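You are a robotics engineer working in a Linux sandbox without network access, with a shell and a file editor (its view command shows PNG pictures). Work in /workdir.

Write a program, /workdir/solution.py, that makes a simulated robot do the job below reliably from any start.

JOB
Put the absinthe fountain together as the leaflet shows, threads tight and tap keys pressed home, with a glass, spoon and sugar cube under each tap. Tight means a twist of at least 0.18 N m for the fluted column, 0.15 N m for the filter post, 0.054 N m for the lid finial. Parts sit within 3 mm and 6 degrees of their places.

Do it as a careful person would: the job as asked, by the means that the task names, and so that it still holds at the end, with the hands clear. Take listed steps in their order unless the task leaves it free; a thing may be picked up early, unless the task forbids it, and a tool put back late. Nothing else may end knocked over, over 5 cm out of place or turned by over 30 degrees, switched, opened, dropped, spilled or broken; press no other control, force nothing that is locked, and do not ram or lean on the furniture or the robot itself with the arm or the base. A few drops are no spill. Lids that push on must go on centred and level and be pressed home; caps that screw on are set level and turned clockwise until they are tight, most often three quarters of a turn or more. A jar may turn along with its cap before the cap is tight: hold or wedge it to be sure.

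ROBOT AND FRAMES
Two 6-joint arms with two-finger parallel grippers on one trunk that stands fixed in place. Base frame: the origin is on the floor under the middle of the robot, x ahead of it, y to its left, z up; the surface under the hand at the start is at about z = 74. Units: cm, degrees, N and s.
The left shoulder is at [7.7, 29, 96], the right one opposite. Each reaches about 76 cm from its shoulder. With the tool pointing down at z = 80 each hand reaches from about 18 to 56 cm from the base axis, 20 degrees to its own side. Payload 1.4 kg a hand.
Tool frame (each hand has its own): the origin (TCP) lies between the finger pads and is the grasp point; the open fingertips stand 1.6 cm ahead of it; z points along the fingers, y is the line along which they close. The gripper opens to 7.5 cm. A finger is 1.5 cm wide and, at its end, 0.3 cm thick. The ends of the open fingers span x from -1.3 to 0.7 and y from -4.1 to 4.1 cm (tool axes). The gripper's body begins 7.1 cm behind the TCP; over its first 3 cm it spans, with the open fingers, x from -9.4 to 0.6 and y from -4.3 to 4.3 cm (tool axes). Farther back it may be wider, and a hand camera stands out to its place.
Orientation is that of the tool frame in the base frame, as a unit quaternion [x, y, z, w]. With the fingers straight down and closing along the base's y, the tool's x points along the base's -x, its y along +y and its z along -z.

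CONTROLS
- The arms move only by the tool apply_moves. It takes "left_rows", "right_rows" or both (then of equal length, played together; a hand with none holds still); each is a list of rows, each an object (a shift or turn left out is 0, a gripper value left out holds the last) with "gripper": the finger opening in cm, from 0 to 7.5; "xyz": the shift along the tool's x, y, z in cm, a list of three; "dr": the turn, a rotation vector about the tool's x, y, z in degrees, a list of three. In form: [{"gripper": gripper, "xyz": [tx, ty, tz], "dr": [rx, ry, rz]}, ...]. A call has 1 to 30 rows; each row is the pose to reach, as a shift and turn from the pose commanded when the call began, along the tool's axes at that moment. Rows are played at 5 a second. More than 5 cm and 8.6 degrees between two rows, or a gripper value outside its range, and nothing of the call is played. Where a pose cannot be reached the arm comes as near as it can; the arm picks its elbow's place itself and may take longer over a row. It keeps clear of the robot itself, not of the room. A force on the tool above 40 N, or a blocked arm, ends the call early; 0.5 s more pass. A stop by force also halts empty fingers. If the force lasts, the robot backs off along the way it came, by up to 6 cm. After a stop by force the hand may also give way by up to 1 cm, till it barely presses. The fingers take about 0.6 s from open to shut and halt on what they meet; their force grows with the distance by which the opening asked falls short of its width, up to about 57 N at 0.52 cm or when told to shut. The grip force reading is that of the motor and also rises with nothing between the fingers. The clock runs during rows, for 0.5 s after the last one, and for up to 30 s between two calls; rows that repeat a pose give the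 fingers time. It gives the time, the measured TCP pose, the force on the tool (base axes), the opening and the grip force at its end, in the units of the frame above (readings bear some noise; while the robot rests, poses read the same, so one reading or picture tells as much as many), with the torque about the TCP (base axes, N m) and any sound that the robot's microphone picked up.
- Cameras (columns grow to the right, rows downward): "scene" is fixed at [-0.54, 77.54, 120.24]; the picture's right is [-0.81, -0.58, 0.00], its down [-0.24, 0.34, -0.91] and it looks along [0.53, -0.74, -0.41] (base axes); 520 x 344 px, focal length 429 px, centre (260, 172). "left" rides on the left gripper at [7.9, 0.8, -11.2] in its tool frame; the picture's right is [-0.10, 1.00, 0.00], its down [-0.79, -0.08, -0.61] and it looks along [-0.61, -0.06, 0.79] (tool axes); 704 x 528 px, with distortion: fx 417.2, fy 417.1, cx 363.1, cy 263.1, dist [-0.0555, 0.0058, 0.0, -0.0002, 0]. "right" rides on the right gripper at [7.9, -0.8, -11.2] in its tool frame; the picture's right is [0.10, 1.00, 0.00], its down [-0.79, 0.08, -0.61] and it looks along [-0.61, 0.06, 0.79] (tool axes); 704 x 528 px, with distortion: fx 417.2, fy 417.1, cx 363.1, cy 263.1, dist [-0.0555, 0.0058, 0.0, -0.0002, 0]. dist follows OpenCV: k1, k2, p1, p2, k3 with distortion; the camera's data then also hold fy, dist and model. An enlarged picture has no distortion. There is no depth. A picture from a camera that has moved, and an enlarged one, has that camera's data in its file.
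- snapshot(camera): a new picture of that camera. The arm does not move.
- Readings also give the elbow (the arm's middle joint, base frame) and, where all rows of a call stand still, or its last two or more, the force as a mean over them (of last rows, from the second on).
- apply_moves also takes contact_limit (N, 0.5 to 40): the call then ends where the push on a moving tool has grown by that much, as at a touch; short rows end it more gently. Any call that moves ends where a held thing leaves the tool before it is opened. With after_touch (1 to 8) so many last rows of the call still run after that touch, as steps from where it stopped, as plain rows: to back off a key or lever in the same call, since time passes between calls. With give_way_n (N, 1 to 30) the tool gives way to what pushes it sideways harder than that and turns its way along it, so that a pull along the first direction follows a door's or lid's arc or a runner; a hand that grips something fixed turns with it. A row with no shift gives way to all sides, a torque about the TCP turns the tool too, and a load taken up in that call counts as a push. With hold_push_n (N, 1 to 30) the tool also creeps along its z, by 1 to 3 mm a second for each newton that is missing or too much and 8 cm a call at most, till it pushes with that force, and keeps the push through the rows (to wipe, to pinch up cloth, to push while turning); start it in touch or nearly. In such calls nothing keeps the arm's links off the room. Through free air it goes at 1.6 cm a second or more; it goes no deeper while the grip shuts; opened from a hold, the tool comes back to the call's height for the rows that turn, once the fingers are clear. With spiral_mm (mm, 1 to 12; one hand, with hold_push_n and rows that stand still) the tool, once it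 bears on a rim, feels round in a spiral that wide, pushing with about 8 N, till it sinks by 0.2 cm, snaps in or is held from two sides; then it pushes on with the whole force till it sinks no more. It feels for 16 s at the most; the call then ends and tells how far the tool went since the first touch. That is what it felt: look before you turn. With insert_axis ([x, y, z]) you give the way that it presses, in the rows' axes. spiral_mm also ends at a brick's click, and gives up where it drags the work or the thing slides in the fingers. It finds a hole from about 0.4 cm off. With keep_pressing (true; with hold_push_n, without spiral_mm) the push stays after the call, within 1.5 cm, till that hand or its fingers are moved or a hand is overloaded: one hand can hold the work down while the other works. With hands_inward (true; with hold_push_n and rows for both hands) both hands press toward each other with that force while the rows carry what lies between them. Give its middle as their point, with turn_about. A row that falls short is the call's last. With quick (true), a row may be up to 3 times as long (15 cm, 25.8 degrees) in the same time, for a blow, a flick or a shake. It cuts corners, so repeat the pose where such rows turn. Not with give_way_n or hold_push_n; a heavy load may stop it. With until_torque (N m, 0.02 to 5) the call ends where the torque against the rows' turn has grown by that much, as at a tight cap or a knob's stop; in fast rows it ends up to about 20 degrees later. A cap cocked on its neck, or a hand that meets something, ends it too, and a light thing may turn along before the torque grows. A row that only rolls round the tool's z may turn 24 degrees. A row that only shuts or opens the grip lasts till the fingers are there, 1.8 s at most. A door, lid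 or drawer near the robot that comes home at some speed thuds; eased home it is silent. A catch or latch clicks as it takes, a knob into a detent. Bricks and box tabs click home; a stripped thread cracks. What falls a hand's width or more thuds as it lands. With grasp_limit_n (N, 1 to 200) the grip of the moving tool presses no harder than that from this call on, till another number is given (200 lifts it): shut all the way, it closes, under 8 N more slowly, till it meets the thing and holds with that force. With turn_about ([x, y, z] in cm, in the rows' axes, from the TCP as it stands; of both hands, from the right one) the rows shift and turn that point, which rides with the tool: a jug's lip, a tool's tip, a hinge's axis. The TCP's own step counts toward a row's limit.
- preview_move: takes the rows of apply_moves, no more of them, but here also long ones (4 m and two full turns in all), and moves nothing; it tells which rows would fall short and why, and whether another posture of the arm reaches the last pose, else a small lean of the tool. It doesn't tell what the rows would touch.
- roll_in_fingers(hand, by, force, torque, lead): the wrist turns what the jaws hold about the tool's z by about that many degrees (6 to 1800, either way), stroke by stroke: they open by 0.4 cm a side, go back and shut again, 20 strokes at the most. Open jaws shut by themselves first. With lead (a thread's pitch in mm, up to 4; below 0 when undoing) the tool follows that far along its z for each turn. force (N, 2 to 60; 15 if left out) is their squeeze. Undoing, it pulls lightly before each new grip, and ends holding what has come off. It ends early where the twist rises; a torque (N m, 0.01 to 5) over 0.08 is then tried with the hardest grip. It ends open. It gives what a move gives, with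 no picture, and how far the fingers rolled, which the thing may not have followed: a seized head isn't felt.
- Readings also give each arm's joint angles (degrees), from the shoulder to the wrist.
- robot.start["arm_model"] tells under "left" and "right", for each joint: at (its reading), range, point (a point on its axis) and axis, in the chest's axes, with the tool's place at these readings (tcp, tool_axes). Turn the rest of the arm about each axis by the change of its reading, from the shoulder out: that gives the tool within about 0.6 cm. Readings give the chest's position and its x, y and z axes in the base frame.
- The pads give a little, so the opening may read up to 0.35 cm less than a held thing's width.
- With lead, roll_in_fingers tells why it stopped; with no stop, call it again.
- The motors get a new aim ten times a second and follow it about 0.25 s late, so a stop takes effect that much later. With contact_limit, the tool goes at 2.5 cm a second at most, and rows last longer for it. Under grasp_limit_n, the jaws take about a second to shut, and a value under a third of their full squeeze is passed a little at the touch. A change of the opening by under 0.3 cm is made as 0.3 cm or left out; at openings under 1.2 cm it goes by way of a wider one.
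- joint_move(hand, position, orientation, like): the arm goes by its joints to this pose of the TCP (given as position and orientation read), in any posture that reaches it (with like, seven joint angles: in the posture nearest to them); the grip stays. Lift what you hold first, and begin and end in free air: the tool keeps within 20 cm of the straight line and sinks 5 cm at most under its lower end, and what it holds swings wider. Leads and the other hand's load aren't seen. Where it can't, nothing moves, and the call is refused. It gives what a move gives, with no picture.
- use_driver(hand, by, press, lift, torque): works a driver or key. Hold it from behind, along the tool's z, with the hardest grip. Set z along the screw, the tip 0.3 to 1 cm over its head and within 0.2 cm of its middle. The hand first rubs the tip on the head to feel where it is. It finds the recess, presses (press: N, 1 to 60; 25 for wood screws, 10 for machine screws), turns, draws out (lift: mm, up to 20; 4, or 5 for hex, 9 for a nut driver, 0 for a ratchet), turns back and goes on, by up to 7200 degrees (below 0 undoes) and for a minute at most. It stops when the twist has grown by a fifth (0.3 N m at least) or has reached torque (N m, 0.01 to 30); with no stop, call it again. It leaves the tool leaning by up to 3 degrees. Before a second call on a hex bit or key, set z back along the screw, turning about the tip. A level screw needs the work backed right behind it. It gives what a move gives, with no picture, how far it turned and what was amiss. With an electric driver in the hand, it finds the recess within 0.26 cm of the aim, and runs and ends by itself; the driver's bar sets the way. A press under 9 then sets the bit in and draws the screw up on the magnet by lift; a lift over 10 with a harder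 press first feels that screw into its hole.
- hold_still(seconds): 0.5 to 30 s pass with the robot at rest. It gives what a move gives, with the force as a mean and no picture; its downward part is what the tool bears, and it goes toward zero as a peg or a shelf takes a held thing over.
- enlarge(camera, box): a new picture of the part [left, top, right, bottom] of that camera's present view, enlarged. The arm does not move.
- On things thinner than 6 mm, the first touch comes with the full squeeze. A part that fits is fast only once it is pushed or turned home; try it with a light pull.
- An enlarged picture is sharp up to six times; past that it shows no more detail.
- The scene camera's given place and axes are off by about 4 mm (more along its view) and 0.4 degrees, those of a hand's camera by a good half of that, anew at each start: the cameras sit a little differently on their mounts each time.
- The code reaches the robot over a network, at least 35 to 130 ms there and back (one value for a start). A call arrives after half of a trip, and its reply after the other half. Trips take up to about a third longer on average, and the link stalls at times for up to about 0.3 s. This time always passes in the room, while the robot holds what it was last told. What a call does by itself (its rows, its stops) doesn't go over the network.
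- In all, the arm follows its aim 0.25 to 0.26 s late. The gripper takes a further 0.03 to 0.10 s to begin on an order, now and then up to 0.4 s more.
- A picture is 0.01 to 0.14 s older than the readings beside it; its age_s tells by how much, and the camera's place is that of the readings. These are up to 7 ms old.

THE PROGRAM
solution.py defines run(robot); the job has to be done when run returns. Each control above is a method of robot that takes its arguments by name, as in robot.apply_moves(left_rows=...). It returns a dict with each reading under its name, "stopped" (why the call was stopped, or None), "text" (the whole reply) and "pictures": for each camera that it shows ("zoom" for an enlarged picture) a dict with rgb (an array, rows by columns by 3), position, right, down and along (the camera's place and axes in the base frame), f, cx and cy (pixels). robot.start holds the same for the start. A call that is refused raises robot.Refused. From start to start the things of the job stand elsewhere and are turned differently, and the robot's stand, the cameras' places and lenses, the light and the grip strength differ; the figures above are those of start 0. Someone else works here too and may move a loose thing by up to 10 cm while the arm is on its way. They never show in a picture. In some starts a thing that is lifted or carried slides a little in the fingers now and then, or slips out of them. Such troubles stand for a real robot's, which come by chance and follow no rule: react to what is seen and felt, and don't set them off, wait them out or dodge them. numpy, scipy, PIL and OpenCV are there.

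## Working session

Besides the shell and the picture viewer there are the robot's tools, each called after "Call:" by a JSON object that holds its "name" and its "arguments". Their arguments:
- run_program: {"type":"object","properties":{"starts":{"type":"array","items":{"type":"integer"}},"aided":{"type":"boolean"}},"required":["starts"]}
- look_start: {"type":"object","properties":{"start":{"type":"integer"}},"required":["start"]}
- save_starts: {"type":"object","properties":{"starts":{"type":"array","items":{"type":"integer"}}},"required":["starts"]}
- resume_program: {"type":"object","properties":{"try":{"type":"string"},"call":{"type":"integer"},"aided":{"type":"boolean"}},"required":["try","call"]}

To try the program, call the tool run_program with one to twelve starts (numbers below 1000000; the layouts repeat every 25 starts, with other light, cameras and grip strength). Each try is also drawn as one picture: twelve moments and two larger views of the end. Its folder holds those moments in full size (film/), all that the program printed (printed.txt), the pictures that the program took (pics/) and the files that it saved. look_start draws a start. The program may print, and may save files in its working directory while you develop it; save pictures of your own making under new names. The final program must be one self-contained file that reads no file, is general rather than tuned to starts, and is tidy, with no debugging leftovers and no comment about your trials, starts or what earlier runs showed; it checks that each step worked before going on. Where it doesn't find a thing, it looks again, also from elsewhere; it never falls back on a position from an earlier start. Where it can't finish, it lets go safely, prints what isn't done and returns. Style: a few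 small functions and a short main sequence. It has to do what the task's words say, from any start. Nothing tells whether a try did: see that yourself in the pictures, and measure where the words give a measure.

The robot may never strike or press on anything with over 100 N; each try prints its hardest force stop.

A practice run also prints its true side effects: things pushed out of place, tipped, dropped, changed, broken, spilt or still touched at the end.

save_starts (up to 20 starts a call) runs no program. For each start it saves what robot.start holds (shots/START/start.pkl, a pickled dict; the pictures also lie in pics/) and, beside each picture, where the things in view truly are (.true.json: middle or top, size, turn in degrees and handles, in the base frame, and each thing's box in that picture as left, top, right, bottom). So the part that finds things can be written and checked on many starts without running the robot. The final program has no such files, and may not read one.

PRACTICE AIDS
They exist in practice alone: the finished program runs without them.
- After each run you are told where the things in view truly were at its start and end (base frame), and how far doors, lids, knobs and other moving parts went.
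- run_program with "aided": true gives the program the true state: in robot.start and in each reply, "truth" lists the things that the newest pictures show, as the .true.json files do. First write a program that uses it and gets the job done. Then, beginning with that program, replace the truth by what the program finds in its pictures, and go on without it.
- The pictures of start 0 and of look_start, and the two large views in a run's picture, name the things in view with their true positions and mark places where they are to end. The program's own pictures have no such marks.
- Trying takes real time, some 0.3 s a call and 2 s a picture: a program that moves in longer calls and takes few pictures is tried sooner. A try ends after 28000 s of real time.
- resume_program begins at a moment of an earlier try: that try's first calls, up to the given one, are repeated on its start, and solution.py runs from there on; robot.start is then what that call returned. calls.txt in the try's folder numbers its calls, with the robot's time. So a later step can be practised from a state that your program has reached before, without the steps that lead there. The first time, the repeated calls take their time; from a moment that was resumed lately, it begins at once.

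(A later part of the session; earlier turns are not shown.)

```bash
cd /workdir; cat src/a_head.py src/b_shapes.py src/c_arm.py
```

```text
"""Puts the absinthe fountain together.

Every part has a small solid model. The models' edges are fitted to the camera pictures, and one
Kalman filter holds the places of the parts together with the errors of the arms and cameras.
Lengths are in cm, angles in degrees, forces in N; poses are 4 x 4 matrices.
"""
import collections
import contextlib
import itertools

import cv2
import numpy as np
from scipy.spatial import ConvexHull, cKDTree
from scipy.spatial.transform import Rotation

cv2.setNumThreads(1)
RNG = np.random.default_rng(0)
TABLE = 74.0
UP = np.array([0.0, 0.0, 1.0])


class Failed(Exception):
    """A step did not work out."""


class Lost(Failed):
    """A thing is not where it was believed to be."""

    def __init__(self, thing, message):
        super().__init__(message)
        self.thing = thing


class Resisted(Failed):
    """A turn met the twist that it was to stop at."""


# ---------------------------------------------------------------- poses

def norm(v):
    return float(np.linalg.norm(v))


def unit(v):
    return v / np.maximum(np.linalg.norm(v, axis=-1, keepdims=True), 1e-9)


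def pose(p=(0, 0, 0), turn=(0, 0, 0)):
    """The pose at p, turned by a rotation vector."""
    T = np.eye(4)
    T[:3, :3] = cv2.Rodrigues(np.radians(np.asarray(turn, float)))[0]
    T[:3, 3] = p
    return T


def spin(angle):
    return pose(turn=(0, 0, angle))


def rise(height):
    return pose((0, 0, height))


def inv(T):
    out = np.eye(4)
    out[:3, :3] = T[:3, :3].T
    out[:3, 3] = -T[:3, :3].T @ T[:3, 3]
    return out


def apply(T, points):
    return np.asarray(points, float) @ T[:3, :3].T + T[:3, 3]


def moved(T, p):
    """T with its origin at p."""
    out = T.copy()
    out[:3, 3] = p
    return out


def turn_of(T):
    return Rotation.from_matrix(T[:3, :3]).as_rotvec(degrees=True)


def twist(x):
    """The pose for a small turn x[:3] and shift x[3:]."""
    return pose(x[3:], x[:3])


def untwist(T):
    return np.r_[turn_of(T), T[:3, 3]]


def adjoint(T):
    """Carries a twist from T's own axes to its parent's."""
    R, (x, y, z) = T[:3, :3], T[:3, 3]
    A = np.zeros((6, 6))
    A[:3, :3] = A[3:, 3:] = R
    A[3:, :3] = np.radians([[0, -z, y], [z, 0, -x], [-y, x, 0]]) @ R
    return A


def heading(v):
    return np.degrees(np.arctan2(v[1], v[0]))


def wrap(angle, period=360):
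    return (angle + period / 2) % period - period / 2


def lean(T):
    """How far T's z is from upright."""
    return np.degrees(np.arccos(np.clip(T[2, 2], -1, 1)))


def aimed(p, yaw, pitch, roll=0):
    """The tool at p, heading along yaw and pointing pitch below the horizon."""
    return pose(p, (0, 0, yaw)) @ pose(turn=(0, 90 + pitch, 0)) @ spin(roll)


# ---------------------------------------------------------------- solid models

def along(a, b, step):
    """Points spread over the line from a to b."""
    n = max(1, int(round(norm(np.subtract(b, a)) / step)))
    return np.asarray(a, float) + np.outer((np.arange(n) + 0.5) / n, np.subtract(b, a))


def circle(r, z=0.0, x=0.0, y=0.0, n=40):
    a = np.linspace(0, 2 * np.pi, n + 1)
    return np.c_[x + r * np.cos(a), y + r * np.sin(a), np.full(n + 1, z)]


class Lathe:
    """A turned solid. Its outline (r, z) runs from the bottom outward, up and back in."""

    def __init__(self, outline, at=None, step=0.2):
        self.at, self.step = np.eye(4) if at is None else at, step
        self.outline = rz = np.array(outline, float)
        run = np.diff(rz, axis=0)
        self.normals = unit(np.c_[run[:, 1], -run[:, 0]])
        faces = np.r_[self.normals[:1], self.normals, self.normals[-1:]]
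        rings = []
        for (r, z), a, b in zip(rz, faces, faces[1:]):
            if r > 0.1:
                out = circle(1, n=int(np.clip(6.3 * r / step, 14, 80)))[:-1]
                rings.append(np.c_[out * r + z * UP, np.cross(UP, out), out * a[0] + a[1] * UP,
                                   out * b[0] + b[1] * UP, np.full(len(out), a @ b < 0.8)])
        self.creases = np.concatenate(rings)
        sides = [(along(a, b, step), n, unit(b - a)) for a, b, n in zip(rz, rz[1:], self.normals) if abs(n[0]) > 0.3]
        self.sides = np.concatenate([np.c_[p, np.tile(np.r_[n, t], (len(p), 1))] for p, n, t in sides])

    def limbs(self, eye):
        """Where the round sides turn away from the eye: points, directions, normals."""
        r, z, nr, nz, tr, tz = self.sides.T
        c = (nr * r - nz * (eye[2] - z)) / (nr * (norm(eye[:2]) + 1e-6))
        out = []
        for sign in (1, -1):
            a = np.arctan2(eye[1], eye[0]) + sign * np.arccos(np.clip(c, -1, 1))
            x, y = np.cos(a), np.sin(a)
            out.append(np.c_[r * x, r * y, z, tr * x, tr * y, tz, nr * x, nr * y, nz][abs(c) < 1])
        return np.concatenate(out)

    def hides(self, points, eye):
        d = eye - points
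        (r0, z0), (r1, z1) = self.outline[:-1].T, self.outline[1:].T
        px, py, pz, dx, dy, dz = np.c_[points, d].T[:, :, None]
        dz1 = np.where(abs(z1 - z0) < 1e-4, 1e-4, z1 - z0)
        u0, du = (pz - z0) / dz1, dz / dz1
        ra, rb = r0 + (r1 - r0) * u0, (r1 - r0) * du
        a, b, c = dx * dx + dy * dy - rb * rb, px * dx + py * dy - ra * rb, px * px + py * py - ra * ra
        root = b * b - a * c
        t = (-b + np.sqrt(abs(root)) * np.array([1, -1])[:, None, None]) / (a + 1e-12)
        return ((root > 0) & (t > 0) & (t < 1) & (abs(u0 + t * du - 0.5) <= 0.5)).any((0, 2))

    def surface(self, step):
        rz = np.concatenate([along(a, b, step) for a, b in zip(self.outline, self.outline[1:])] + [self.outline])
        return np.concatenate([circle(r, z, n=int(6.3 * r / step) + 4) for r, z in rz])


class Hull:
    """A convex solid round some corners. Without `sharp`, only its outline shows."""

    def __init__(self, corners, step=0.2, sharp=True):
        self.at, self.hull = np.eye(4), ConvexHull(np.array(corners, float))
        self.planes = np.unique(self.hull.equations.round(6), axis=0)
        creases = []
        for i, face in enumerate(self.hull.simplices):
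            for k, j in enumerate(self.hull.neighbors[i]):
                n, m = self.hull.equations[[i, j], :3]
                if j > i and n @ m < 0.9999:
                    a, b = self.hull.points[np.delete(face, k)]
                    p = along(a, b, step)
                    creases.append(np.c_[p, np.tile(np.r_[unit(b - a), n, m, sharp and n @ m < 0.6], (len(p), 1))])
        self.creases = np.concatenate(creases)

    def limbs(self, eye):
        return np.zeros((0, 9))

    def gap(self, points):
        """About how far the points lie outside."""
        return (points @ self.planes[:, :3].T + self.planes[:, 3]).max(-1)

    def hides(self, points, eye):
        here, there = (x @ self.planes[:, :3].T + self.planes[:, 3] for x in (points, eye))
        t = here / (here - there + 1e-12)
        enter, leave = np.where(here > there, t, 0).max(1), np.where(here < there, t, 1).min(1)
        return (np.maximum(enter, 0) < np.minimum(leave, 1))

    def surface(self, step):
        out = []
        for a, b, c in self.hull.points[self.hull.simplices]:
            n = int(max(norm(a - b), norm(a - c), norm(b - c)) / step) + 1
            u, v = np.mgrid[:n + 1, :n + 1].reshape(2, -1) / n
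            out.append((a + np.outer(u, b - a) + np.outer(v, c - a))[u + v < 1.001])
        return np.concatenate(out)


class Mark:
    """A line drawn on a face that looks along normal."""

    def __init__(self, line, normal=UP, step=0.2):
        self.at, line = np.eye(4), np.array(line, float)
        runs = [(along(a, b, step), unit(b - a)) for a, b in zip(line, line[1:])]
        self.creases = np.concatenate([np.c_[p, np.tile(np.r_[t, normal, normal, 1], (len(p), 1))] for p, t in runs])

    def limbs(self, eye):
        return np.zeros((0, 9))

    def hides(self, points, eye):
        return np.zeros(len(points), bool)

    def surface(self, step):
        return self.creases[:, :3]


def box(x, y, z, step=0.2, sharp=True):
    return Hull(list(itertools.product(x, y, z)), step, sharp)


def thinned(points, step):
    return points[np.unique((points / step).round(), axis=0, return_index=True)[1]]


class Shape:
    """Several solids that make up one thing. Pieces in `bulk` take up room but show no edges."""

    def __init__(self, *pieces, bulk=(), clear=False, step=0.5):
        self.pieces, self.solids, self.clear = pieces, pieces + tuple(bulk), clear
        self.round = len(self.solids) == 1 and isinstance(self.solids[0], Lathe)
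        self.cloud = thinned(np.concatenate([apply(s.at, s.surface(step)) for s in self.solids]), step * 0.8)
        self.middle = (self.cloud.min(0) + self.cloud.max(0)) / 2
        self.radius = np.linalg.norm(self.cloud - self.middle, axis=1).max()

    def hides(self, points, eye):
        """Which points it hides from the eye (both in its own axes)."""
        hidden = np.zeros(len(points), bool)
        rays = unit(points - eye)
        near = np.linalg.norm(np.cross(self.middle - eye, rays), axis=1) < self.radius + 0.3
        if near.any() and not self.clear:
            for s in self.solids:
                hidden[near] |= s.hides(apply(inv(s.at), points[near]), apply(inv(s.at), eye))
        return hidden

    def edges(self, eye):
        """The edge points that the eye sees, and the edges' directions there."""
        out = []
        for s in self.pieces:
            local, c = apply(inv(s.at), eye), s.creases
            a, b = (((local - c[:, :3]) * c[:, k:k + 3]).sum(1) > 0 for k in (6, 9))
            keep = (a != b) | ((c[:, 12] > 0) & (a | self.clear))
            e = np.r_[np.c_[c[:, :6], unit(c[:, 6:9] + c[:, 9:12])][keep], s.limbs(local)]
            out.append(np.c_[apply(s.at, e[:, :3]), e[:, 3:6] @ s.at[:3, :3].T, e[:, 6:] @ s.at[:3, :3].T])
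        e = np.concatenate(out)
        e = e[~self.hides(e[:, :3] + 0.04 * e[:, 6:], eye)]
        return e[:, :3], e[:, 3:6]


def spoon_shape():
    half = [(-4.6, 0), (-3.15, 1.12), (-0.4, 1.65), (0.4, 1.65), (3.15, 1.12), (4.2, 0.45), (9.5, 0.67), (10.15, 0.2)]
    rim = [(x, y, 0.2) for x, y in half] + [(x, -y, 0.2) for x, y in half[::-1]]
    slots = [Mark([(s * x + d, -w, 0.2), (s * x + d, w, 0.2)], step=0.4)
             for x, w in ((0.5, 1.0), (1.5, 0.9), (2.4, 0.6)) for s in (1, -1) for d in (0.1, -0.1)]
    blade = Hull([(x, s * y, z) for x, y in half[:6] for s in (1, -1) for z in (0, 0.15)])
    return Shape(Mark(rim), *slots, bulk=[blade, box((4.2, 10), (-0.45, 0.45), (0, 0.15))])


def crosspiece_shape():
    tap = [(0, 0.1), (0.25, 0.1), (0.3, 1.0), (0.87, 1.3), (0.87, 3), (0.43, 3), (0.43, 1.6), (0, 1.6)]
    hub = [(0.46, 0), (1.7, 0), (1.7, 2.88), (1.58, 3), (0.46, 3), (0.46, 0)]
    arms = [Lathe([(0.35, 1.8), (0.35, 9.1)], pose((0, 0, 2.2), (0, 90 * s, 0)), 0.35) for s in (1, -1)]
    return Shape(Lathe(hub), Lathe(tap, pose((10, 0, 0))), Lathe(tap, pose((-10, 0, 0))), *arms)


def key_shape():
    paddle = [np.multiply(signs, (1.15, 0.3, 0.75) - 0.13 * inward) + 2.25 * UP
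              for signs in itertools.product((1, -1), repeat=3) for inward in 1 - np.eye(3)]
    return Shape(Lathe([(0, 0), (0.27, 0), (0.4, 0.22), (0.4, 1.2), (0.7, 1.2), (0.7, 1.5), (0, 1.5)], step=0.12),
                 Hull(paddle, 0.12, sharp=False), step=0.4)


SHAPES = {
    "plinth": Shape(box((-15, 15), (-5.5, 5.5), (0, 1.6), 0.5), Mark(circle(3, 1.6, 10), step=0.5),
                    Mark(circle(3, 1.6, -10), step=0.5), Lathe([(0.39, 1.6), (0.39, 4.9), (0.3, 5), (0, 5)]), step=0.8),
    "foot": Shape(Lathe([(0.46, 0), (2.9, 0), (2.9, 0.3), (2, 0.5), (1.3, 1.1), (1.3, 2.2), (0.46, 2.2), (0.46, 0)])),
    "column": Shape(Lathe([(0, 0), (1.4, 0), (1.4, 0.6), (1.15, 0.93), (1.15, 10.2), (1.4, 10.2), (1.4, 10.8), (0.39, 10.8),
                           (0.39, 17.45), (0.28, 17.6), (0, 17.6)], step=0.25)),
    "knop": Shape(Lathe([(0.46, 0), (1.2, 0), (1.5, 0.17), (1.6, 0.45), (1.6, 1.1), (1.5, 1.38), (1.15, 1.56), (0.46, 1.6),
                         (0.46, 0)])),
    "crosspiece": crosspiece_shape(),
    "gasket": Shape(Lathe([(0.46, 0), (1.8, 0), (1.8, 0.5), (0.46, 0.5), (0.46, 0)])),
    "stand": Shape(Lathe([(0, 0), (1.5, 0), (1.5, 0.5), (0.8, 0.5), (0.8, 1.4), (0.35, 1.4), (0.35, 2.2), (0, 2.2)])),
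    "bowl": Shape(Lathe([(2.4, 0), (3.5, 0.45), (4.25, 1.3), (4.95, 4), (4.9, 4.8), (4.5, 8.2), (4.5, 9), (4.2, 9), (4.2, 8.9)],
                        step=0.35), clear=True),
    "post": Shape(Lathe([(0.44, 1), (0.44, 0), (1.2, 0), (1.2, 0.4), (0.85, 0.6), (0.85, 5.9), (1.3, 6.1), (1.3, 7.59),
                         (1.19, 7.7), (0, 7.7)])),
    "lid": Shape(Lathe([(0, 0), (4.05, 0), (4.05, 0.6), (4.65, 0.6), (4.65, 0.75), (3.2, 1.55), (0.9, 2.2), (0.9, 3.4),
                        (0.3, 3.4), (0.3, 4.3), (0.2, 4.4), (0, 4.4)], step=0.25)),
    "finial": Shape(Lathe([(0.35, 1), (0.35, 0), (1, 0), (1.11, 0.1), (1.11, 1.1), (0.66, 1.36), (0.76, 1.6), (0.87, 1.92),
                           (0.79, 2.3), (0.55, 2.7), (0, 3.2)], step=0.12)),
    "key": key_shape(),
    "saucer": Shape(Lathe([(0, 0), (2.9, 0), (2.9, 1.4), (2.65, 1.4), (2.65, 0.3), (0, 0.3)], step=0.3)),
    "glass": Shape(Lathe([(2.42, 0), (2.42, 0.15), (0.95, 0.5), (0.72, 0.65), (0.6, 0.9), (0.6, 1.9), (0.75, 2.2), (1.15, 2.62),
                          (1.55, 3.15), (1.64, 3.5), (1.56, 4.05), (1.36, 4.55), (1.37, 4.75), (2.4, 6.3), (3.06, 10.5),
                          (2.93, 10.5), (2.93, 10.4)], step=0.3), clear=True),
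    "spoon": spoon_shape(),
    "sugar": Shape(box((-0.8, 0.8), (-0.8, 0.8), (0, 1.5), 0.12)),
    "rack": Shape(box((-9.5, 9.5), (-2.5, 2.5), (0, 1.8), 0.4), Mark(circle(0.46, 1.8, 3.5, n=14)),
                  Mark(circle(0.46, 1.8, 7.5, n=14)),
                  bulk=[Lathe([(0.35, 1.8), (0.35, 2.8), (0, 2.8)], pose((x, 0, 0))) for x in (-2.2, -7.3)], step=0.7),
    "rest": Shape(box((-4.75, 4.75), (-4.75, 4.75), (0, 0.6), 0.4),
                  *[box((x - 0.38, x + 0.38), (-4.75, 4.75), (0.6, 1.5), 0.4) for x in (-3.15, 3.15)], step=0.7),
    "leaflet": Shape(Hull([(x, y, z) for x, z in ((0, 0), (14.85, 25.7), (15.3, 25.5), (15.3, 0)) for y in (-21, 21)], 1), step=1.2),
}


# ---------------------------------------------------------------- the arms' geometry
# side is 1 for the left arm and -1 for the right; poses here are relative to the shoulder.

LIMITS = np.array([[-85, 85], [-86, 116], [24, 173], [-86, 86], [18, 162], [-116, 116]], float)
HOME_ANGLES = np.array([0, 0, 90, 90, 90, 0], float)
JOINT_POINTS = np.array([[0, 0, 0], [2, 0, 0], [2, 0, 26.4], [26.5, 0, 32.4], [26.5, 0, 25], [26.5, 0, 20]])
HOME_TOOL = pose((22.1, 0, 8.37), (0, 180, 0))
LINK_WEIGHTS = [(1, (2, 0, 13), 12), (2, (14, 0, 31), 10), (3, (27, 0, 27), 4.5), (4, (26.5, 0, 22), 4), (5, (26, 0, 16), 7)]


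def joint_axes(side):
    return np.array([[0, 0, -side], [0, 1, 0], [0, 1, 0], [0, 1, 0], [side, 0, 0], [0, 0, side]], float)


def links(side, q):
    """How each link lies, as a motion from the home posture."""
    T, out = np.eye(4), []
    for point, axis, angle in zip(JOINT_POINTS, joint_axes(side), q - HOME_ANGLES):
        step = pose(turn=axis * angle)
        step[:3, 3] = point - step[:3, :3] @ point
        T = T @ step
        out.append(T)
    return np.array(out)


def forward(side, q):
    return links(side, q)[-1] @ HOME_TOOL


def joint_lines(side, frames):
    """A point on each joint's axis, and that axis."""
    return (np.einsum("nij,nj->ni", frames[:, :3, :3], JOINT_POINTS) + frames[:, :3, 3],
            np.einsum("nij,nj->ni", frames[:, :3, :3], joint_axes(side)))


def levers(side, q, point=(0, 0, 0)):
    """How a point in tool axes moves per radian of each joint; also each joint's torque per force there."""
    frames = links(side, q)
    points, axes = joint_lines(side, frames)
    return np.cross(axes, apply(frames[-1] @ HOME_TOOL, point) - points)


def gravity_torques(side, q):
    frames, torques = links(side, q), np.zeros(6)
    points, axes = joint_lines(side, frames)
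    for link, centre, weight in LINK_WEIGHTS:
        torques[:link + 1] -= weight * np.cross(axes, apply(frames[link], centre) - points)[:link + 1, 2] / 100
    return torques


def inverse(side, T):
    """The joint angles for tool poses; not numbers beyond the arm's length."""
    x, y, z, p = np.moveaxis(T[..., :3, :], (-1, -2), (0, 1))
    wrist = p - 4.4 * x - 16.63 * z
    h = np.arctan2(wrist[1], wrist[0])
    c, s = np.cos(h), np.sin(h)
    dip = (np.arctan2(c * z[0] + s * z[1], z[2]) + 1) % (2 * np.pi) - 1
    u, v = np.hypot(*wrist[:2]) - 2 - 7.4 * np.sin(dip), wrist[2] - 7.4 * np.cos(dip)
    upper, fore = 26.4, np.hypot(24.5, 6)
    bend = (u * u + v * v - upper ** 2 - fore ** 2) / (2 * upper * fore)
    bend = np.arccos(np.where(abs(bend) < 1, bend, np.nan))
    q2 = np.arctan2(u, v) - np.arctan2(fore * np.sin(bend), upper + fore * np.cos(bend))
    q3 = bend + np.arctan2(6, 24.5)
    x0 = np.array([c * np.cos(dip), s * np.cos(dip), -np.sin(dip)])
    q5 = np.pi / 2 + side * np.arcsin(np.clip(c * z[1] - s * z[0], -1, 1))
    return np.degrees(np.stack([-side * h, q2, q3, dip - q2 - q3, q5, side * np.arctan2((y * x0).sum(0), (x * x0).sum(0))], -1))


def finger_hulls(sign):
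    """One finger in tool axes, with its pad at y = 0."""
    tip = [(0.75, 0, 1.6), (0.75, 0.15, 1.6), (-0.3, 0, 1.6), (-0.3, 0.15, 1.6)]
    waist = [(0.75, 0, -1.3), (0.75, 0.62, -1.3), (-2.9, 0, -1.3), (-2.7, 0.5, -1.3)]
    knee = [(0.75, 0.05, -3.5), (0.75, 1.6, -3.5), (-4.9, 0.05, -3.5), (-4.7, 1.3, -3.5)]
    root = [(0.8, 0.2, -7), (0.8, 2.35, -7), (0.8, 2.35, -5.3), (-9.3, 0.2, -5.4), (-9.3, 2.35, -5.6), (-9.3, 2.35, -7),
            (-9.3, 0.2, -7)]
    return [Hull(np.array(a + b) * (1, sign, 1), 2) for a, b in ((tip, waist), (waist, knee), (knee, root))]


def rod(a, b, r):
    """A six-sided bar from a to b."""
    a, b = np.array(a, float), np.array(b, float)
    u = unit(np.cross(b - a, (0.1, 1, 0.2)))
    ring = circle(r * 1.08, n=6)[:-1, :2] @ [u, unit(np.cross(b - a, u))]
    return Hull(np.r_[a + ring, b + ring], 5)


def balls(hull, step, radius):
    """Points over a hull's surface, each with the room that it needs."""
    points = thinned(hull.surface(step / 2), step)
    return np.c_[np.r_[points, hull.hull.points], np.full(len(points) + len(hull.hull.points), radius)]


FINGERS = {s: Shape(bulk=finger_hulls(s), step=2) for s in (1, -1)}
PALM = Shape(bulk=[box((-9.4, 1), (-4.3, 4.3), (-10.5, -6.2), 5), rod((-4.4, 0, -10), (-4.4, 0, -20), 2.9)], step=2)
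STALK = Shape(bulk=[rod((-1.5, 0, -12), (8, 0, -12), 0.7),
                    Hull([(8.7 + x, y, -11.9 + z) for x, z in ((1.7, 0), (0, 1.7), (-1.7, 0), (0, -1.7)) for y in (-2, 2)], 5)],
              step=2)
LINKS = {1: Shape(bulk=[rod((2, 0, -8), (2, 0, 28), 4.5)], step=4), 2: Shape(bulk=[rod((0, 0, 29), (28, 0, 32.4), 4)], step=4),
         3: Shape(bulk=[rod((26.5, 0, 34), (26.5, 0, 25), 3.6), rod((29, 0, 25), (36.3, 0, 25), 3.2)], step=3)}
FINGER_BALLS = np.concatenate([balls(h, *x) for h, x in zip(FINGERS[1].solids, ((0.45, 0), (0.7, 0.1), (1.4, 0.4)))])
PALM_BALLS = np.concatenate([balls(h, 1.6, 0.5) for h in PALM.solids + STALK.solids])
LINK_BALLS = {k: np.concatenate([balls(h, 2.2, 0.8) for h in LINKS[k].solids]) for k in (2, 3)}
```

```bash
cd /workdir; cat src/d_filter.py src/e_vision.py src/g_world.py
```

```text
# ---------------------------------------------------------------- what the robot believes

class Filter:
    """The joint uncertainty of all estimates. Each member owns some numbers and corrects itself."""

    def __init__(self):
        self.members, self.cov = [], np.zeros((0, 0))

    def add(self, member, spread):
        n = len(self.cov)
        member.slots = np.arange(n, n + len(spread))
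        self.members.append(member)
        self.cov = np.pad(self.cov, (0, len(spread)))
        self.reset(member.slots, spread)

    def reset(self, slots, spread):
        """Forgets what was known of some numbers; spread holds deviations or a covariance."""
        self.cov[slots, :] = self.cov[:, slots] = 0
        self.cov[np.ix_(slots, slots)] = np.diag(np.square(spread)) if np.ndim(spread) == 1 else spread

    def loosen(self, slots, spread):
        self.cov[slots, slots] += np.square(spread)

    def relative(self, body, base):
        """body's pose in base's axes, and how its twist depends on the filter's numbers."""
        T, H = body.pose, np.zeros((6, len(self.cov)))
        for member, sign in ((body, 1), (base, -1)):
            while member is not None:
                H[:, member.slots] += sign * member.jacobian()
                member = member.parent
        return (T if base is None else inv(base.pose) @ T), adjoint(inv(T)) @ H

    def update(self, H, weight, pull):
        """Takes in a measurement of H's twist, given as an information matrix and vector."""
        PH = self.cov @ H.T
        gain = PH @ np.linalg.inv(np.eye(len(H)) + weight @ H @ PH)
        self.cov -= gain @ weight @ PH.T
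        self.cov = (self.cov + self.cov.T) / 2
        step = gain @ pull
        for member in self.members:
            member.correct(step[member.slots])


class Body:
    """A part or a camera, at a pose relative to what carries it."""

    def __init__(self, belief, kind, local, spread, parent=None):
        self.belief, self.kind, self.shape = belief, kind, SHAPES.get(kind)
        self.local, self.parent, self.mishaps = local, parent, 0
        belief.add(self, spread)

    @property
    def pose(self):
        return self.local if self.parent is None else self.parent.pose @ self.local

    @property
    def position(self):
        return self.pose[:3, 3]

    def jacobian(self):
        return adjoint(self.pose)

    def correct(self, step):
        self.local = self.local @ twist(step)

    def doubt(self, spread):
        """The covariance of its twist for turns round its middle and shifts, given in its parent's axes."""
        A = adjoint(pose(self.shape.middle) @ moved(inv(self.local), 0))
        if self.shape.round:
            A[2] = 0
        return A @ np.diag(np.square(spread)) @ A.T

    def put(self, parent, local, spread):
        """From now on it rides on parent, about there."""
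        self.parent, self.local = parent, local
        self.belief.reset(self.slots, self.doubt(spread))

    def loosen(self, spread):
        self.belief.cov[np.ix_(self.slots, self.slots)] += self.doubt(spread)

    def hand_over(self, parent):
        """From now on it rides on parent, where it is believed to be."""
        self.local, H = self.belief.relative(self, parent)
        self.parent, F = parent, np.eye(len(self.belief.cov))
        F[self.slots] = H
        self.belief.cov = F @ self.belief.cov @ F.T


class Joints:
    """An arm's true posture, and so its tool's pose: the readings plus fixed offsets, sag and play."""

    OFFSETS = np.array([0.6, 0.5, 0.5, 3.5, 3.5, 3.5])
    PLAY = np.array([0.06, 0.04, 0.04, 0.07, 0.1, 0.1])
    SAG = np.array([0, 0.045, 0.035, 0.28, 0.6, 0.5])
    BACKLASH = np.array([0.1, 0, 0, 0, 0, 0])

    def __init__(self, belief, side, shoulder):
        self.belief, self.side, self.parent = belief, side, shoulder
        self.offsets, self.play, self.lag, self.read = np.zeros(6), np.zeros(6), np.zeros(6), HOME_ANGLES
        belief.add(self, np.r_[self.OFFSETS, self.PLAY])

    def sense(self, read, torques=0):
        """Takes new readings. The play of a joint is forgotten as far as it has moved."""
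        kept, slots = np.exp(-abs(read - self.read) / 4), self.slots[6:]
        self.belief.cov[slots, :] *= kept[:, None]
        self.belief.cov[:, slots] *= kept
        self.belief.loosen(slots, self.PLAY * np.sqrt(1 - kept ** 2))
        self.lag = np.clip(self.lag + self.read - read, -self.BACKLASH, self.BACKLASH)
        self.read, self.play, self.torques = read, self.play * kept, torques
        self.sag = self.sag_at(read)
        self.correct(np.zeros(12))

    def sag_at(self, q):
        return self.SAG * (gravity_torques(self.side, q) + self.torques)

    def correct(self, step):
        self.offsets, self.play = self.offsets + step[:6], self.play + step[6:]
        self.angles = self.read + self.offsets + self.sag + self.play + self.lag
        self.frames = links(self.side, self.angles)

    def reading_for(self, q):
        """What the joints will read when they truly stand at q."""
        return q - self.offsets - self.sag_at(q) - self.play * np.exp(-abs(q - self.angles) / 4) - self.lag

    @property
    def pose(self):
        return self.parent.pose @ self.frames[-1] @ HOME_TOOL

    def jacobian(self):
        points, axes = joint_lines(self.side, self.frames)
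        return adjoint(self.parent.pose) @ np.tile(np.r_[axes.T, np.radians(np.cross(points, axes)).T], 2)


# ---------------------------------------------------------------- fitting models to pictures

class Picture:
    """A picture with its lens; camera is the body that took it."""

    def __init__(self, data, camera):
        self.rgb, self.camera, self.f = data["rgb"], camera, data["f"]
        self.centre, self.warp = np.array([data["cx"], data["cy"]]) - 0.5, data.get("dist", (0, 0))[:2]
        self.size, self.slopes = np.array(self.rgb.shape[1::-1]), None

    def project(self, points):
        """Pixels of points given in the camera's axes."""
        xy = points[..., :2] / np.maximum(points[..., 2:], 0.01)
        r2 = np.minimum((xy * xy).sum(-1, keepdims=True), 2)
        return xy * (1 + self.warp[0] * r2 + self.warp[1] * r2 * r2) * self.f + self.centre

    def rays(self, pixels):
        seen = xy = (np.asarray(pixels, float) - self.centre) / self.f
        for _ in range(5):
            r2 = (xy * xy).sum(-1, keepdims=True)
            xy = seen / (1 + self.warp[0] * r2 + self.warp[1] * r2 * r2)
        return np.concatenate([xy, np.ones_like(xy[..., :1])], -1)

    def inside(self, pixels, margin=3):
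        return ((pixels > margin) & (pixels < self.size - 1 - margin)).all(-1)

    def find_slopes(self, image=None, blur=0.9):
        image = np.log(self.rgb + np.float32(25)) if image is None else image
        image = cv2.GaussianBlur(image, (0, 0), blur)
        self.slopes = [cv2.Sobel(image, cv2.CV_32F, *d) for d in ((1, 0), (0, 1))]
        self.grain = 0.02 + 2 * np.median(np.hypot(*[s[::4, ::4] for s in self.slopes]))

    def edge_strength(self, pixels, normals, offsets):
        """For each pixel and offset along its normal: how clear an edge runs across, from 0 to 1."""
        if self.slopes is None:
            self.find_slopes()
        across, lengthwise = 0, 0
        nx, ny = normals.astype(np.float32).T[:, :, None, None]
        for shift in (-1.5, 0, 1.5):
            at = ((pixels + shift * normals[:, ::-1] * (1, -1))[:, None] + normals[:, None] * offsets[:, None])
            gx, gy = (np.atleast_3d(cv2.remap(s, at.astype(np.float32), None, cv2.INTER_LINEAR)) for s in self.slopes)
            across, lengthwise = across + gx * nx + gy * ny, lengthwise + gy * nx - gx * ny
        across, lengthwise = (np.sqrt((x * x).mean(-1)) / 3 for x in (across, lengthwise))
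        return np.maximum(across - lengthwise, 0) / (across + self.grain), across


def visible_edges(picture, shape, T, blockers):
    """The shape's edges at T (camera axes): pixels, normals, and how a twist moves them across."""
    points, runs = shape.edges(inv(T)[:3, 3])
    seen = apply(T, points)
    keep = picture.inside(picture.project(seen)) & (seen[:, 2] > 3)
    for other, there in blockers:
        back = inv(there)
        keep[keep] = ~other.hides(apply(back, seen[keep]), back[:3, 3])
    points, runs, seen = points[keep], runs[keep], seen[keep]
    pixels = picture.project(seen)
    slopes = np.stack([picture.project(seen + 0.01 * axis) - pixels for axis in T[:3, :3].T], -1) / 0.01
    normals = unit(np.einsum("nij,nj->ni", slopes, runs))[:, ::-1] * (1, -1)
    shifts = np.einsum("ni,nij->nj", normals, slopes)
    return pixels, normals, np.c_[np.radians(np.cross(points, shifts)), shifts]


def best_twist(table, offsets, J, start, cov):
    """Searches the likely twists for the one that lays most model edges on picture edges."""
    values, vectors = np.linalg.eigh(cov)
    root = vectors * np.sqrt(np.maximum(values, 1e-12))
    rows, pitch = np.arange(len(J)), offsets[1] - offsets[0]
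    best = np.linalg.solve(root, start)[None]
    reach = np.sqrt(((J @ root) ** 2).sum(1).mean())
    for width, count in ((1.2, 700), (0.45, 300), (0.2, 200), (0.08, 150)):
        soft = cv2.GaussianBlur(table, (0, 1), max(0.6, 0.15 * width * reach / pitch))
        tries = np.r_[best, best[RNG.integers(len(best), size=count)] + width * RNG.normal(size=(count, 6))]
        columns = np.clip(((tries @ root.T - start) @ J.T - offsets[0]) / pitch + 0.5, 0, len(offsets) - 1)
        gain = (soft[rows, columns.astype(int)].mean(1) - soft.mean()) * np.exp(-0.02 * (tries ** 2).sum(1))
        best = tries[np.argsort(-gain)[:4]]
    return root @ best[0]


class Fit:
    """Fits a shape that is expected at T (camera axes), with covariance cov of its twist."""

    def __init__(self, picture, shape, T, cov, blockers=(), rounds=3):
        self.pose, self.twist, self.score, self.count = T, np.zeros(6), 0.0, 0
        depth = max(apply(T, shape.middle)[2], 5)
        tight = max(0.6, 0.018 * picture.f / depth)
        prior = np.linalg.inv(cov + 1e-8 * np.eye(6))
        for step in range(rounds):
            pixels, normals, J = visible_edges(picture, shape, self.pose, blockers)
            self.count = len(J)
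            if self.count < 12:
                self.count = self.score = 0
                return
            doubt = np.sqrt(((J @ cov) * J).sum(1).mean())
            reach = 5 * tight + min(110, 3.5 * doubt * (1, 0.15, 0)[min(step, 2)])
            offsets = np.linspace(-reach, reach, 2 * int(min(reach / 0.7, 45)) + 1)
            table, raw = picture.edge_strength(pixels, normals, offsets)
            start = self.twist
            if step < 2 and doubt > tight * (1, 6)[step]:
                self.twist = best_twist(table, offsets, J, start, cov if step == 0 else cov * 0.03 + np.outer(start, start))
            self.settle(table, raw, offsets, J, start, prior, tight)
            self.pose = T @ twist(self.twist)
        floor = np.diag(np.square([0.25, 0.25, 0.25, 0, 0, 0]))
        sight = unit(inv(self.pose)[:3, 3] - shape.middle)
        floor[3:, 3:] = (0.012 + 0.15 * depth / picture.f) ** 2 * np.eye(3) + (0.008 * depth) ** 2 * np.outer(sight, sight)
        floor = adjoint(pose(shape.middle)) @ floor @ adjoint(pose(shape.middle)).T
        damping = np.linalg.inv(np.eye(6) + self.weight @ floor)
        self.weight, self.pull = damping @ self.weight, damping @ self.pull

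    def settle(self, table, raw, offsets, J, start, prior, tight):
        """Draws the model's edges to the nearest clear ridges of the table."""
        left, mid, right = raw[:, :-2], raw[:, 1:-1], raw[:, 2:]
        pitch = offsets[1] - offsets[0]
        ridges = offsets[1:-1] + pitch * np.clip((left - right) / (2 * (left + right - 2 * mid) - 1e-9), -0.5, 0.5)
        clear = table[:, 1:-1] ** 2 * ((mid > left) & (mid >= right))
        for width in max(tight, pitch * 0.6) * np.array([2.5, 1.8, 1.3, 1, 1, 1]):
            share = clear * np.exp(-0.5 * ((ridges - (J @ (self.twist - start))[:, None]) / width) ** 2)
            total = share.sum(1)
            goal = (share * ridges).sum(1) / (total + 1e-9) + J @ start
            trust = total / (total + 0.12)
            weighted = J.T * trust * min(1, 40 / len(J)) / tight ** 2
            self.weight, self.pull = weighted @ J, weighted @ goal
            self.twist = np.linalg.solve(self.weight + prior, self.pull)
        self.score = float(trust.mean())


# ---------------------------------------------------------------- the robot's picture of the world

WEIGHTS = {"foot": 1.8, "column": 1.8, "knop": 0.2, "crosspiece": 1.7, "bowl": 2.0, "post": 0.7, "lid": 1.1, "finial": 0.5,
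           "key": 0.2, "saucer": 0.8, "glass": 1.3, "spoon": 0.2}
# Tool poses (x, y, z, yaw, pitch, roll) from which the left hand's camera covers its half of the table.
SURVEY = [(44, 4, 100, 0, 70, 25), (28, -4, 100, -60, 80, -25), (20, 4, 100, 30, 90, 0), (36, 14, 106, -10, 58, -15),
          (44, 28, 100, 0, 60, 25), (48, 28, 104, -30, 70, -25), (44, 28, 100, 60, 80, -25), (36, 28, 100, 60, 88, -25),
          (20, 36, 100, -30, 80, 0), (32, 44, 100, -75, 88, -25)]
PARKED = (24, 42, 103, 20, 78, 0)
UNSEEN = Shape(bulk=[box((17, 90), (-60, 60), (0, 20), 50)], step=2.5)


def mirrored(side, x, y, z, yaw, pitch, roll):
    return aimed((x, side * y, z), side * yaw, pitch, side * roll)


class World:
    """The arms, the cameras and the things on the table."""

    def __init__(self, robot):
        self.robot, self.belief, self.things = robot, Filter(), []
        self.arms = [Arm(self, "left", 1), Arm(self, "right", -1)]
        self.scene = Body(self.belief, "scene", camera_pose(robot.start["pictures"]["scene"]), [0.4] * 5 + [0.6])
        for camera in [self.scene] + [arm.camera for arm in self.arms]:
            camera.lens = Picture(robot.start["pictures"][camera.kind], camera)
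        self.unseen = Body(self.belief, "unseen", rise(TABLE), np.zeros(6))
        self.unseen.shape = UNSEEN

    def take(self, camera, box=None):
        """A new picture, enlarged if a box is given."""
        reply = self.robot.enlarge(camera=camera.kind, box=box) if box else self.robot.snapshot(camera=camera.kind)
        picture = Picture(next(iter(reply["pictures"].values())), camera)
        picture.postures = [(arm.tool.read, arm.opening) for arm in self.arms]
        return picture

    def wake(self):
        """Lifts the hands from where they start, and shuts them."""
        for arm in self.arms:
            arm.follow(np.linspace(arm.tool.angles, arm.tool.angles - (0, 11, 0, 0, 0, 0), 4), opening=0)

    def park(self, arm):
        goal = mirrored(arm.side, *PARKED)
        if norm(untwist(inv(goal) @ arm.tool.pose)) > 4:
            arm.travel(goal, None if arm.held else 0)

    def survey(self, spot=None):
        """Pictures from both hands of the whole table, or of the part round a spot."""
        pictures = []
        self.things.append(self.unseen)
        try:
            for arm in sorted(self.arms, key=lambda a: a.side * a.tool.pose[1, 3]):
                self.park(arm.other)
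                for T in [mirrored(arm.side, *view) for view in SURVEY]:
                    seen = None if spot is None else apply(inv(T @ arm.camera.local), spot)
                    if spot is None or (norm(seen) < 55 and arm.camera.lens.inside(arm.camera.lens.project(seen), -60)):
                        with contextlib.suppress(Failed):
                            arm.travel(T)
                            pictures.append(self.take(arm.camera))
        finally:
            self.things.remove(self.unseen)
        return pictures

    def blockers(self, camera, thing=None):
        """What may hide something from a camera, in its axes."""
        back = inv(camera.pose)
        solids = [(t.shape, t.pose) for t in self.things if t is not thing]
        for arm in self.arms:
            solids += arm.bodywork()[:3 if arm.camera is camera else None]
        return [(shape, back @ T) for shape, T in solids]

    def measure(self, picture, thing, least=0.33, shape=None):
        """Fits a thing in a picture and, if that is convincing, corrects the estimates. Gives the fit."""
        T, H = self.belief.relative(thing, picture.camera)
        cov = H @ self.belief.cov @ H.T
        fit = Fit(picture, shape or thing.shape, T, cov, self.blockers(picture.camera, thing))
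        fit.used = fit.score > least
        if fit.used:
            self.belief.update(H, fit.weight, fit.pull)
        return fit

    def shown(self, camera, points, thing=None):
        """Where some points are in a camera's view; those outside it or hidden by an arm are left out."""
        seen = apply(inv(camera.pose), points)
        keep = camera.lens.inside(camera.lens.project(seen)) & (seen[:, 2] > 3)
        for shape, T in self.blockers(camera)[len(self.things):]:
            keep[keep] = ~shape.hides(apply(inv(T), seen[keep]), inv(T)[:3, 3])
        return camera.lens.project(seen[keep]), seen[keep, 2]

    def look(self, cameras, things, focus, margin=0.8):
        """Measures things in enlarged pictures of the room round some points. Gives each thing's best score."""
        scores = dict.fromkeys(things, 0.0)
        for camera in cameras:
            pixels, depths = self.shown(camera, focus)
            if len(pixels) > 0.2 * len(focus):
                size = camera.lens.size
                share = np.clip(((np.ptp(pixels, axis=0) + 2 * margin * camera.lens.f / depths.mean()) / size).max(), 0.14, 1)
                corner = np.clip((pixels.min(0) + pixels.max(0) - share * size) / 2, 0, size * (1 - share))
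                picture = self.take(camera, [int(v) for v in np.r_[corner, corner + share * size]])
                for thing in things:
                    scores[thing] = max(scores[thing], self.measure(picture, thing).score)
        return scores

    def recall(self, postures):
        """Lets the arms' models stand as they stood for an earlier picture."""
        for arm, (read, opening) in zip(self.arms, postures):
            arm.tool.sense(read)
            arm.opening = opening

    def place(self, picture):
        """Notes where a picture was taken from, and which of it the arms leave free."""
        self.recall(picture.postures)
        picture.pose, picture.free = picture.camera.pose, np.ones(picture.size[::-1], np.uint8)
        for arm in self.arms:
            for shape, T in arm.bodywork()[:3 if arm.camera is picture.camera else None]:
                for solid in shape.solids:
                    corners = apply(inv(picture.pose) @ T, solid.hull.points)
                    if corners[:, 2].min() > 0.5:
                        outline = cv2.convexHull(picture.project(corners).astype(np.int32))
                        cv2.fillConvexPoly(picture.free, outline, 0)
        picture.free = cv2.erode(picture.free, np.ones((13, 13)), borderValue=0)
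```

```bash
cd /workdir; cat src/f_motion.py
```

```text
# ---------------------------------------------------------------- moving the arms

STIFFNESS = np.radians([80, 78, 80, 11, 10, 10])  # N m per degree
DEAD_BAND = np.array([0.12, 0.4, 0.22, 0.17, 0.18, 0.19])
SLAB, TRUNK = box((-20, 16), (-45, 45), (70, 85.6), 50), box((-20, 5), (-14, 14), (70, 160), 50)
MOUNT = Shape(bulk=[rod((0, 0, -10), (0, 0, 4), 4.6)], step=1.5)
WIDE = 7.5


def camera_pose(data):
    T = pose(data["position"])
    T[:3, :3] = Rotation.from_matrix(np.c_[data["right"], data["down"], data["along"]]).as_matrix()
    return T


class Arm:
    """One arm. Its methods take true poses and joint angles, and make up for the arm's errors."""

    def __init__(self, world, name, side):
        self.world, self.name, self.side = world, name, side
        start, belief = world.robot.start, world.belief
        self.origin = pose((6, 30 * side, 96))
        self.shoulder = Body(belief, "shoulder", self.origin, [0.5, 0.8, 0.5, 1.2, 0.8, 0.6])
        self.tool = Joints(belief, side, self.shoulder)
        self.held, self.hold, self.bias, self.squeeze = None, None, np.zeros(6), 200
        self.sense(start)
        self.command = self.tool.read
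        mount = inv(self.origin @ forward(side, self.command)) @ camera_pose(start["pictures"][name])
        self.camera = Body(belief, name, mount, [0.25, 0.25, 0.25, 0.12, 0.12, 0.12], self.tool)

    @property
    def other(self):
        return next(arm for arm in self.world.arms if arm is not self)

    def sense(self, reply):
        q = np.delete(reply[self.name + "_joint angles"], 2)
        miss = reply[self.name + "_position"] - (self.origin @ forward(self.side, q))[:3, 3]
        q = q + np.degrees(np.linalg.pinv(levers(self.side, q).T) @ miss)
        self.opening = reply[self.name + "_grip_width"]
        self.tool.sense(q, -self.torques(q, 0))

    def torques(self, q, push):
        """The joint torques that bear the held thing and push down with that force."""
        if self.held is None:
            return levers(self.side, q) @ UP * -push / 100
        centre = apply(self.held.local, self.held.shape.middle)
        return levers(self.side, q, centre) @ UP * (WEIGHTS.get(self.held.kind, 0) - push) / 100

    def postures(self, poses):
        return inverse(self.side, inv(self.shoulder.pose) @ poses)

    def solve(self, T):
        """The joint angles for a tool pose, or None if it is out of reach."""
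        q = self.postures(T)
        return q if self.slack(q) > 0 else None

    def slack(self, q):
        """How many degrees are left to the nearest joint limit or singular posture."""
        q = q - self.tool.offsets
        return np.nan_to_num(np.minimum(q - LIMITS[:, 0], LIMITS[:, 1] - q).min(-1), nan=-99)

    def pose_at(self, q):
        return self.shoulder.pose @ forward(self.side, q)

    def bodywork(self, q=None):
        """The arm's shapes, and where they are now or in another posture."""
        frames = self.shoulder.pose @ (self.tool.frames if q is None else links(self.side, q))
        T = frames[-1] @ HOME_TOOL
        return ([(FINGERS[s], T @ pose((0, s * self.opening / 2, 0))) for s in (1, -1)] + [(PALM, T), (STALK, T)]
                + [(shape, frames[k]) for k, shape in LINKS.items()])

    def play(self, commands, opening=None, **options):
        """Sends joint commands as rows, with more rows between those that lie far apart."""
        rows, last = [], self.command
        for q in commands:
            step = untwist(inv(forward(self.side, last)) @ forward(self.side, q))
            rows += list(np.linspace(last, q, int(max(norm(step[:3]) / 7.5, norm(step[3:]) / 4.4)) + 2)[1:])
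            last = q
        grip = {} if opening is None else {"gripper": float(np.clip(opening, 0, WIDE))}
        for chunk in np.array_split(rows, (len(rows) + 29) // 30):
            steps = [untwist(inv(forward(self.side, self.command)) @ forward(self.side, q)) for q in chunk]
            reply = self.world.robot.apply_moves(
                **{self.name + "_rows": [{"xyz": list(s[3:]), "dr": list(s[:3]), **grip} for s in steps]}, **options)
            for arm in self.world.arms:
                arm.sense(reply)
            why, short = reply["stopped"], "out of reach" in reply["text"]
            self.command = self.tool.read if why or short else chunk[-1]
            if short and abs(self.command - chunk[-1]).max() > 8:
                why = "the arm fell short"
            if why and "left the tool" in why:
                raise Lost(self.held, "a thing slipped from the fingers")
            if why:
                raise (Resisted if "torque grew" in why else Failed)(why)
        return reply

    def follow(self, path, push=0, opening=None, grip_first=False, **options):
        """Goes through true joint angles. The commands lead by the joints' friction and by the load."""
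        commands, last, lead = [self.command] * grip_first, self.tool.angles, np.zeros(6)
        for q, force in zip(path, np.broadcast_to(push, len(path))):
            lead, last = np.clip(lead + (q - last) * 2.5, -DEAD_BAND, DEAD_BAND), q
            commands.append(self.tool.reading_for(q) + lead + self.bias + self.torques(q, force) / STIFFNESS)
        return self.play(commands, opening, **options)

    def line(self, start, goal, step=1.0):
        """Joint angles along the straight way between two poses, or None."""
        turn, shift = turn_of(inv(start) @ goal), goal[:3, 3] - start[:3, 3]
        n = int(max(norm(shift), norm(turn) / 4) / step) + 1
        path = [self.solve(moved(start @ pose(turn=turn * t), start[:3, 3] + shift * t)) for t in np.arange(1, n + 1) / n]
        return None if any(q is None for q in path) else path

    def slide(self, goal, step=1.0, push=0, **options):
        """Goes straight to a pose nearby."""
        path = self.line(self.tool.pose, goal, step)
        if path is None:
            raise Failed("a place is out of reach")
        return self.follow(path + path[-1:], push, **options)

    def glide(self, goal, step=1.0):
        """Goes straight to a pose in free air."""
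        self.slide(goal, step)
        self.trim(self.solve(goal))

    def trim(self, wanted):
        """Learns from what a move in free air has left over."""
        error = wanted - self.tool.angles
        self.bias = np.clip(self.bias + error - 0.7 * np.clip(error, -0.3, 0.3), -5, 5)

    def settle(self, goal, point=(0, 0, 0), near=0.07, tries=5):
        """Corrects the pose in free air till a point of the tool is where it should be."""
        for _ in range(tries):
            miss = apply(goal, point) - apply(self.tool.pose, point)
            if norm(miss * (1, 1, 0.5)) < near and norm(turn_of(inv(goal) @ self.tool.pose)) < 0.7:
                return
            self.glide(goal)

    def grip(self, opening, squeeze=None, rows=2):
        self.squeeze = squeeze or self.squeeze
        return self.play([self.command] * rows, opening, grasp_limit_n=self.squeeze)

    def travel(self, goal, opening=None, speed=4.0):
        """Goes to a pose by a way that keeps clear of everything."""
        space = Space(self, opening)
        out, rest = space.route(goal, speed)
        if out and len(space.openings) > 1:
            self.follow(out)
            out = []
        self.follow(out + rest + rest[-1:], opening=opening)
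        self.trim(rest[-1])


class Space:
    """What one arm has to keep clear of: the things, and the other arm in some postures (None: as it stands)."""

    def __init__(self, arm, opening=None, touching=(), postures=(None,), ignoring=()):
        self.arm = arm
        things = [t for t in arm.world.things if t is not arm.held and t not in ignoring]
        other = [apply(T, shape.cloud) for q in postures for shape, T in arm.other.bodywork(q)]
        other += [apply(a.shoulder.pose, MOUNT.cloud) for a in arm.world.arms]
        self.trees = [cKDTree(np.concatenate([apply(t.pose, t.shape.cloud) for t in things if t not in spared] + other),
                              balanced_tree=False, compact_nodes=False) for spared in (touching, ())]
        self.openings = [arm.opening] + ([] if opening is None or abs(opening - arm.opening) < 0.3 else [opening])
        self.load = np.zeros((0, 4))
        if arm.held:
            self.load = np.pad(apply(arm.held.local, thinned(arm.held.shape.cloud, 0.6)), ((0, 0), (0, 1)))

    def room(self, q, openings=None):
        """The least distance to anything, up to 5 cm. The fingers and their load may meet what they are to touch."""
        arm = self.arm
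        frames = arm.shoulder.pose @ links(arm.side, q)
        T, widths = frames[-1] @ HOME_TOOL, openings or self.openings
        if arm.held and arm.held.kind == "glass" and lean(T @ arm.held.local) > 25:
            return -1
        fingers = np.concatenate([(FINGER_BALLS + (0, w / 2, 0, 0)) * (1, s, 1, 1) for w in widths for s in (1, -1)])
        room = min(5.0, 0.3 + 5 * (apply(T, fingers[:, :3])[:, 2].min() - TABLE))
        if T[0, 3] < 38 and T[2, 3] < 100:  # the robot guards its own stand by the readings
            hand, read = np.r_[fingers, PALM_BALLS], arm.origin @ forward(arm.side, q - arm.tool.offsets)
            room = min(room, (SLAB.gap(apply(read, hand[:, :3])) - hand[:, 3]).min())
        groups = [(T, fingers), (T, self.load)], [(T, PALM_BALLS)] + [(frames[k], b) for k, b in LINK_BALLS.items()]
        for tree, group, table in zip(self.trees, groups, (TABLE - 1.2, TABLE)):
            points = np.concatenate([apply(T, b[:, :3]) for T, b in group])
            gaps = np.min([tree.query(points, eps=0.15, distance_upper_bound=max(room, 0) + 1)[0], SLAB.gap(points) + 0.5,
                           TRUNK.gap(points), points[:, 2] - table], 0)
            room = min(room, (gaps - np.concatenate([b[:, 3] for _, b in group])).min())
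        return room

    def walk(self, way, length, need, speed, openings=None):
        """Steps along a way (a function from 0..1 to joint angles), slowly where it is narrow; None if blocked."""
        path, t, step = [], 0.0, 0.5
        while t < 1:
            t = min(1.0, t + step / max(length, 0.01))
            q = way(t)
            room = -1 if q is None else self.room(q, openings)
            if room < need:
                return None
            path.append(q)
            step = np.clip(0.8 * room, 0.6, min(speed, step + 0.25 * speed, 0.7 + 0.5 * length * (1 - t)))
        return path

    def exits(self, T, q, speed, opening):
        """Straight ways out from a pose, each as (cost, path, room at its end)."""
        room = self.room(q, [opening])
        out = [(0, [q], self.room(q))]
        back, level = -T[:3, 2], unit(-T[:3, 2] * (1, 1, 0) + 0.2 * T[:3, 0] * (1, 1, 0))
        shifts = [(UP * h, 0) for h in (3, 7, 12, 19)] + [(d * v, 0) for d in (5, 10) for v in (back, level)]
        for shift, tilt in shifts + [(UP * 10, 14), (UP * 10, 26), (UP * 7 + level * 7, 0)] if out[0][2] < 5 else []:
            turn = np.cross(UP, level) * tilt
            path = self.walk(lambda t: self.arm.solve(moved(pose(turn=t * turn) @ T, T[:3, 3] + t * shift)), norm(shift),
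                             min(room - 0.25, 1) if room > 0.55 else room - 0.15, speed, [opening])
            if path:
                out.append((norm(shift) + tilt / 4, [q] + path, self.room(path[-1])))
        if max(end for _, _, end in out) < 0.7:
            path = self.walk(lambda t: q + 0.3 * t * (HOME_ANGLES - q), 12, room - 0.15, speed, [opening])
            out += [(12, [q] + path, self.room(path[-1]))] if path else []
        return out

    def sweep(self, stops, need, speed):
        """The way through some postures with all joints turning evenly, or None."""
        path = []
        for a, b in zip(stops, stops[1:]):
            if min(self.room(a + (b - a) * t) for t in (0.5, 0.25, 0.75)) < need:
                return None
        for a, b in zip(stops, stops[1:]):
            poses = [forward(self.arm.side, q) for q in np.linspace(a, b, 5)]
            steps = [untwist(inv(x) @ y) for x, y in zip(poses, poses[1:])]
            length = 4 * max(max(norm(s[3:]), norm(s[:3]) / 1.9) for s in steps)
            part = self.walk(lambda t: a + (b - a) * t, length, need, speed)
            if part is None:
                return None
            path += part
        return path

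    def detour(self, starts, ends, need, speed):
        """Lets ways branch out from two sets of postures till they meet. Gives the stops from a start to an end."""
        trees = [[q] for q in starts], [[q] for q in ends]
        for n in range(300):
            mine, theirs = trees[n % 2], trees[1 - n % 2]
            way = mine[int(len(mine) * RNG.random() ** 0.6)]
            T, swing = self.arm.pose_at(way[-1]), pose(turn=RNG.normal(0, (7, 7, 18)))
            q = self.arm.solve(moved(swing @ T, T[:3, 3] + RNG.normal((-3, 0, 2), 6)))
            if q is not None and self.room(q) > need and self.sweep([way[-1], q], need, speed):
                mine.append(way + [q])
                for other in sorted(theirs, key=lambda other: norm(other[-1] - q))[:2]:
                    if self.sweep([q, other[-1]], need, speed):
                        stops = (way + [q] + other[::-1])[::-1 if n % 2 else 1]
                        for k in range(len(stops) - 2, 0, -1):
                            if self.sweep([stops[k - 1], stops[k + 1]], need, speed):
                                del stops[k]
                        return stops

    def route(self, goal, speed):
        """The way out from where the arm is, and the rest of the way to a pose."""
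        arm, end = self.arm, self.arm.solve(goal)
        if end is None or self.room(end, self.openings[-1:]) < 0.1:
            raise Failed("a place is out of reach")
        exits = (self.exits(arm.tool.pose, arm.tool.angles, speed, self.openings[0]),
                 self.exits(goal, end, speed, self.openings[-1]))
        for need in (2.0, 1.2, 0.7):
            outs, homes = ({tuple(path[-1]): (cost, path) for cost, path, room in side if room >= need} for side in exits)
            pairs = sorted(itertools.product(outs, homes), key=lambda pair: outs[pair[0]][0] + homes[pair[1]][0])
            stops = next((pair for pair in np.array(pairs) if self.sweep(pair, need, speed)), None)
            if pairs and stops is None:
                stops = self.detour(np.array(list(outs)), np.array(list(homes)), need, speed)
            between = stops is not None and self.sweep(stops, need - 0.3, speed)
            if between:
                return outs[tuple(stops[0])][1][1:], between + homes[tuple(stops[-1])][1][-2::-1]
        raise Failed("found no free way")
```

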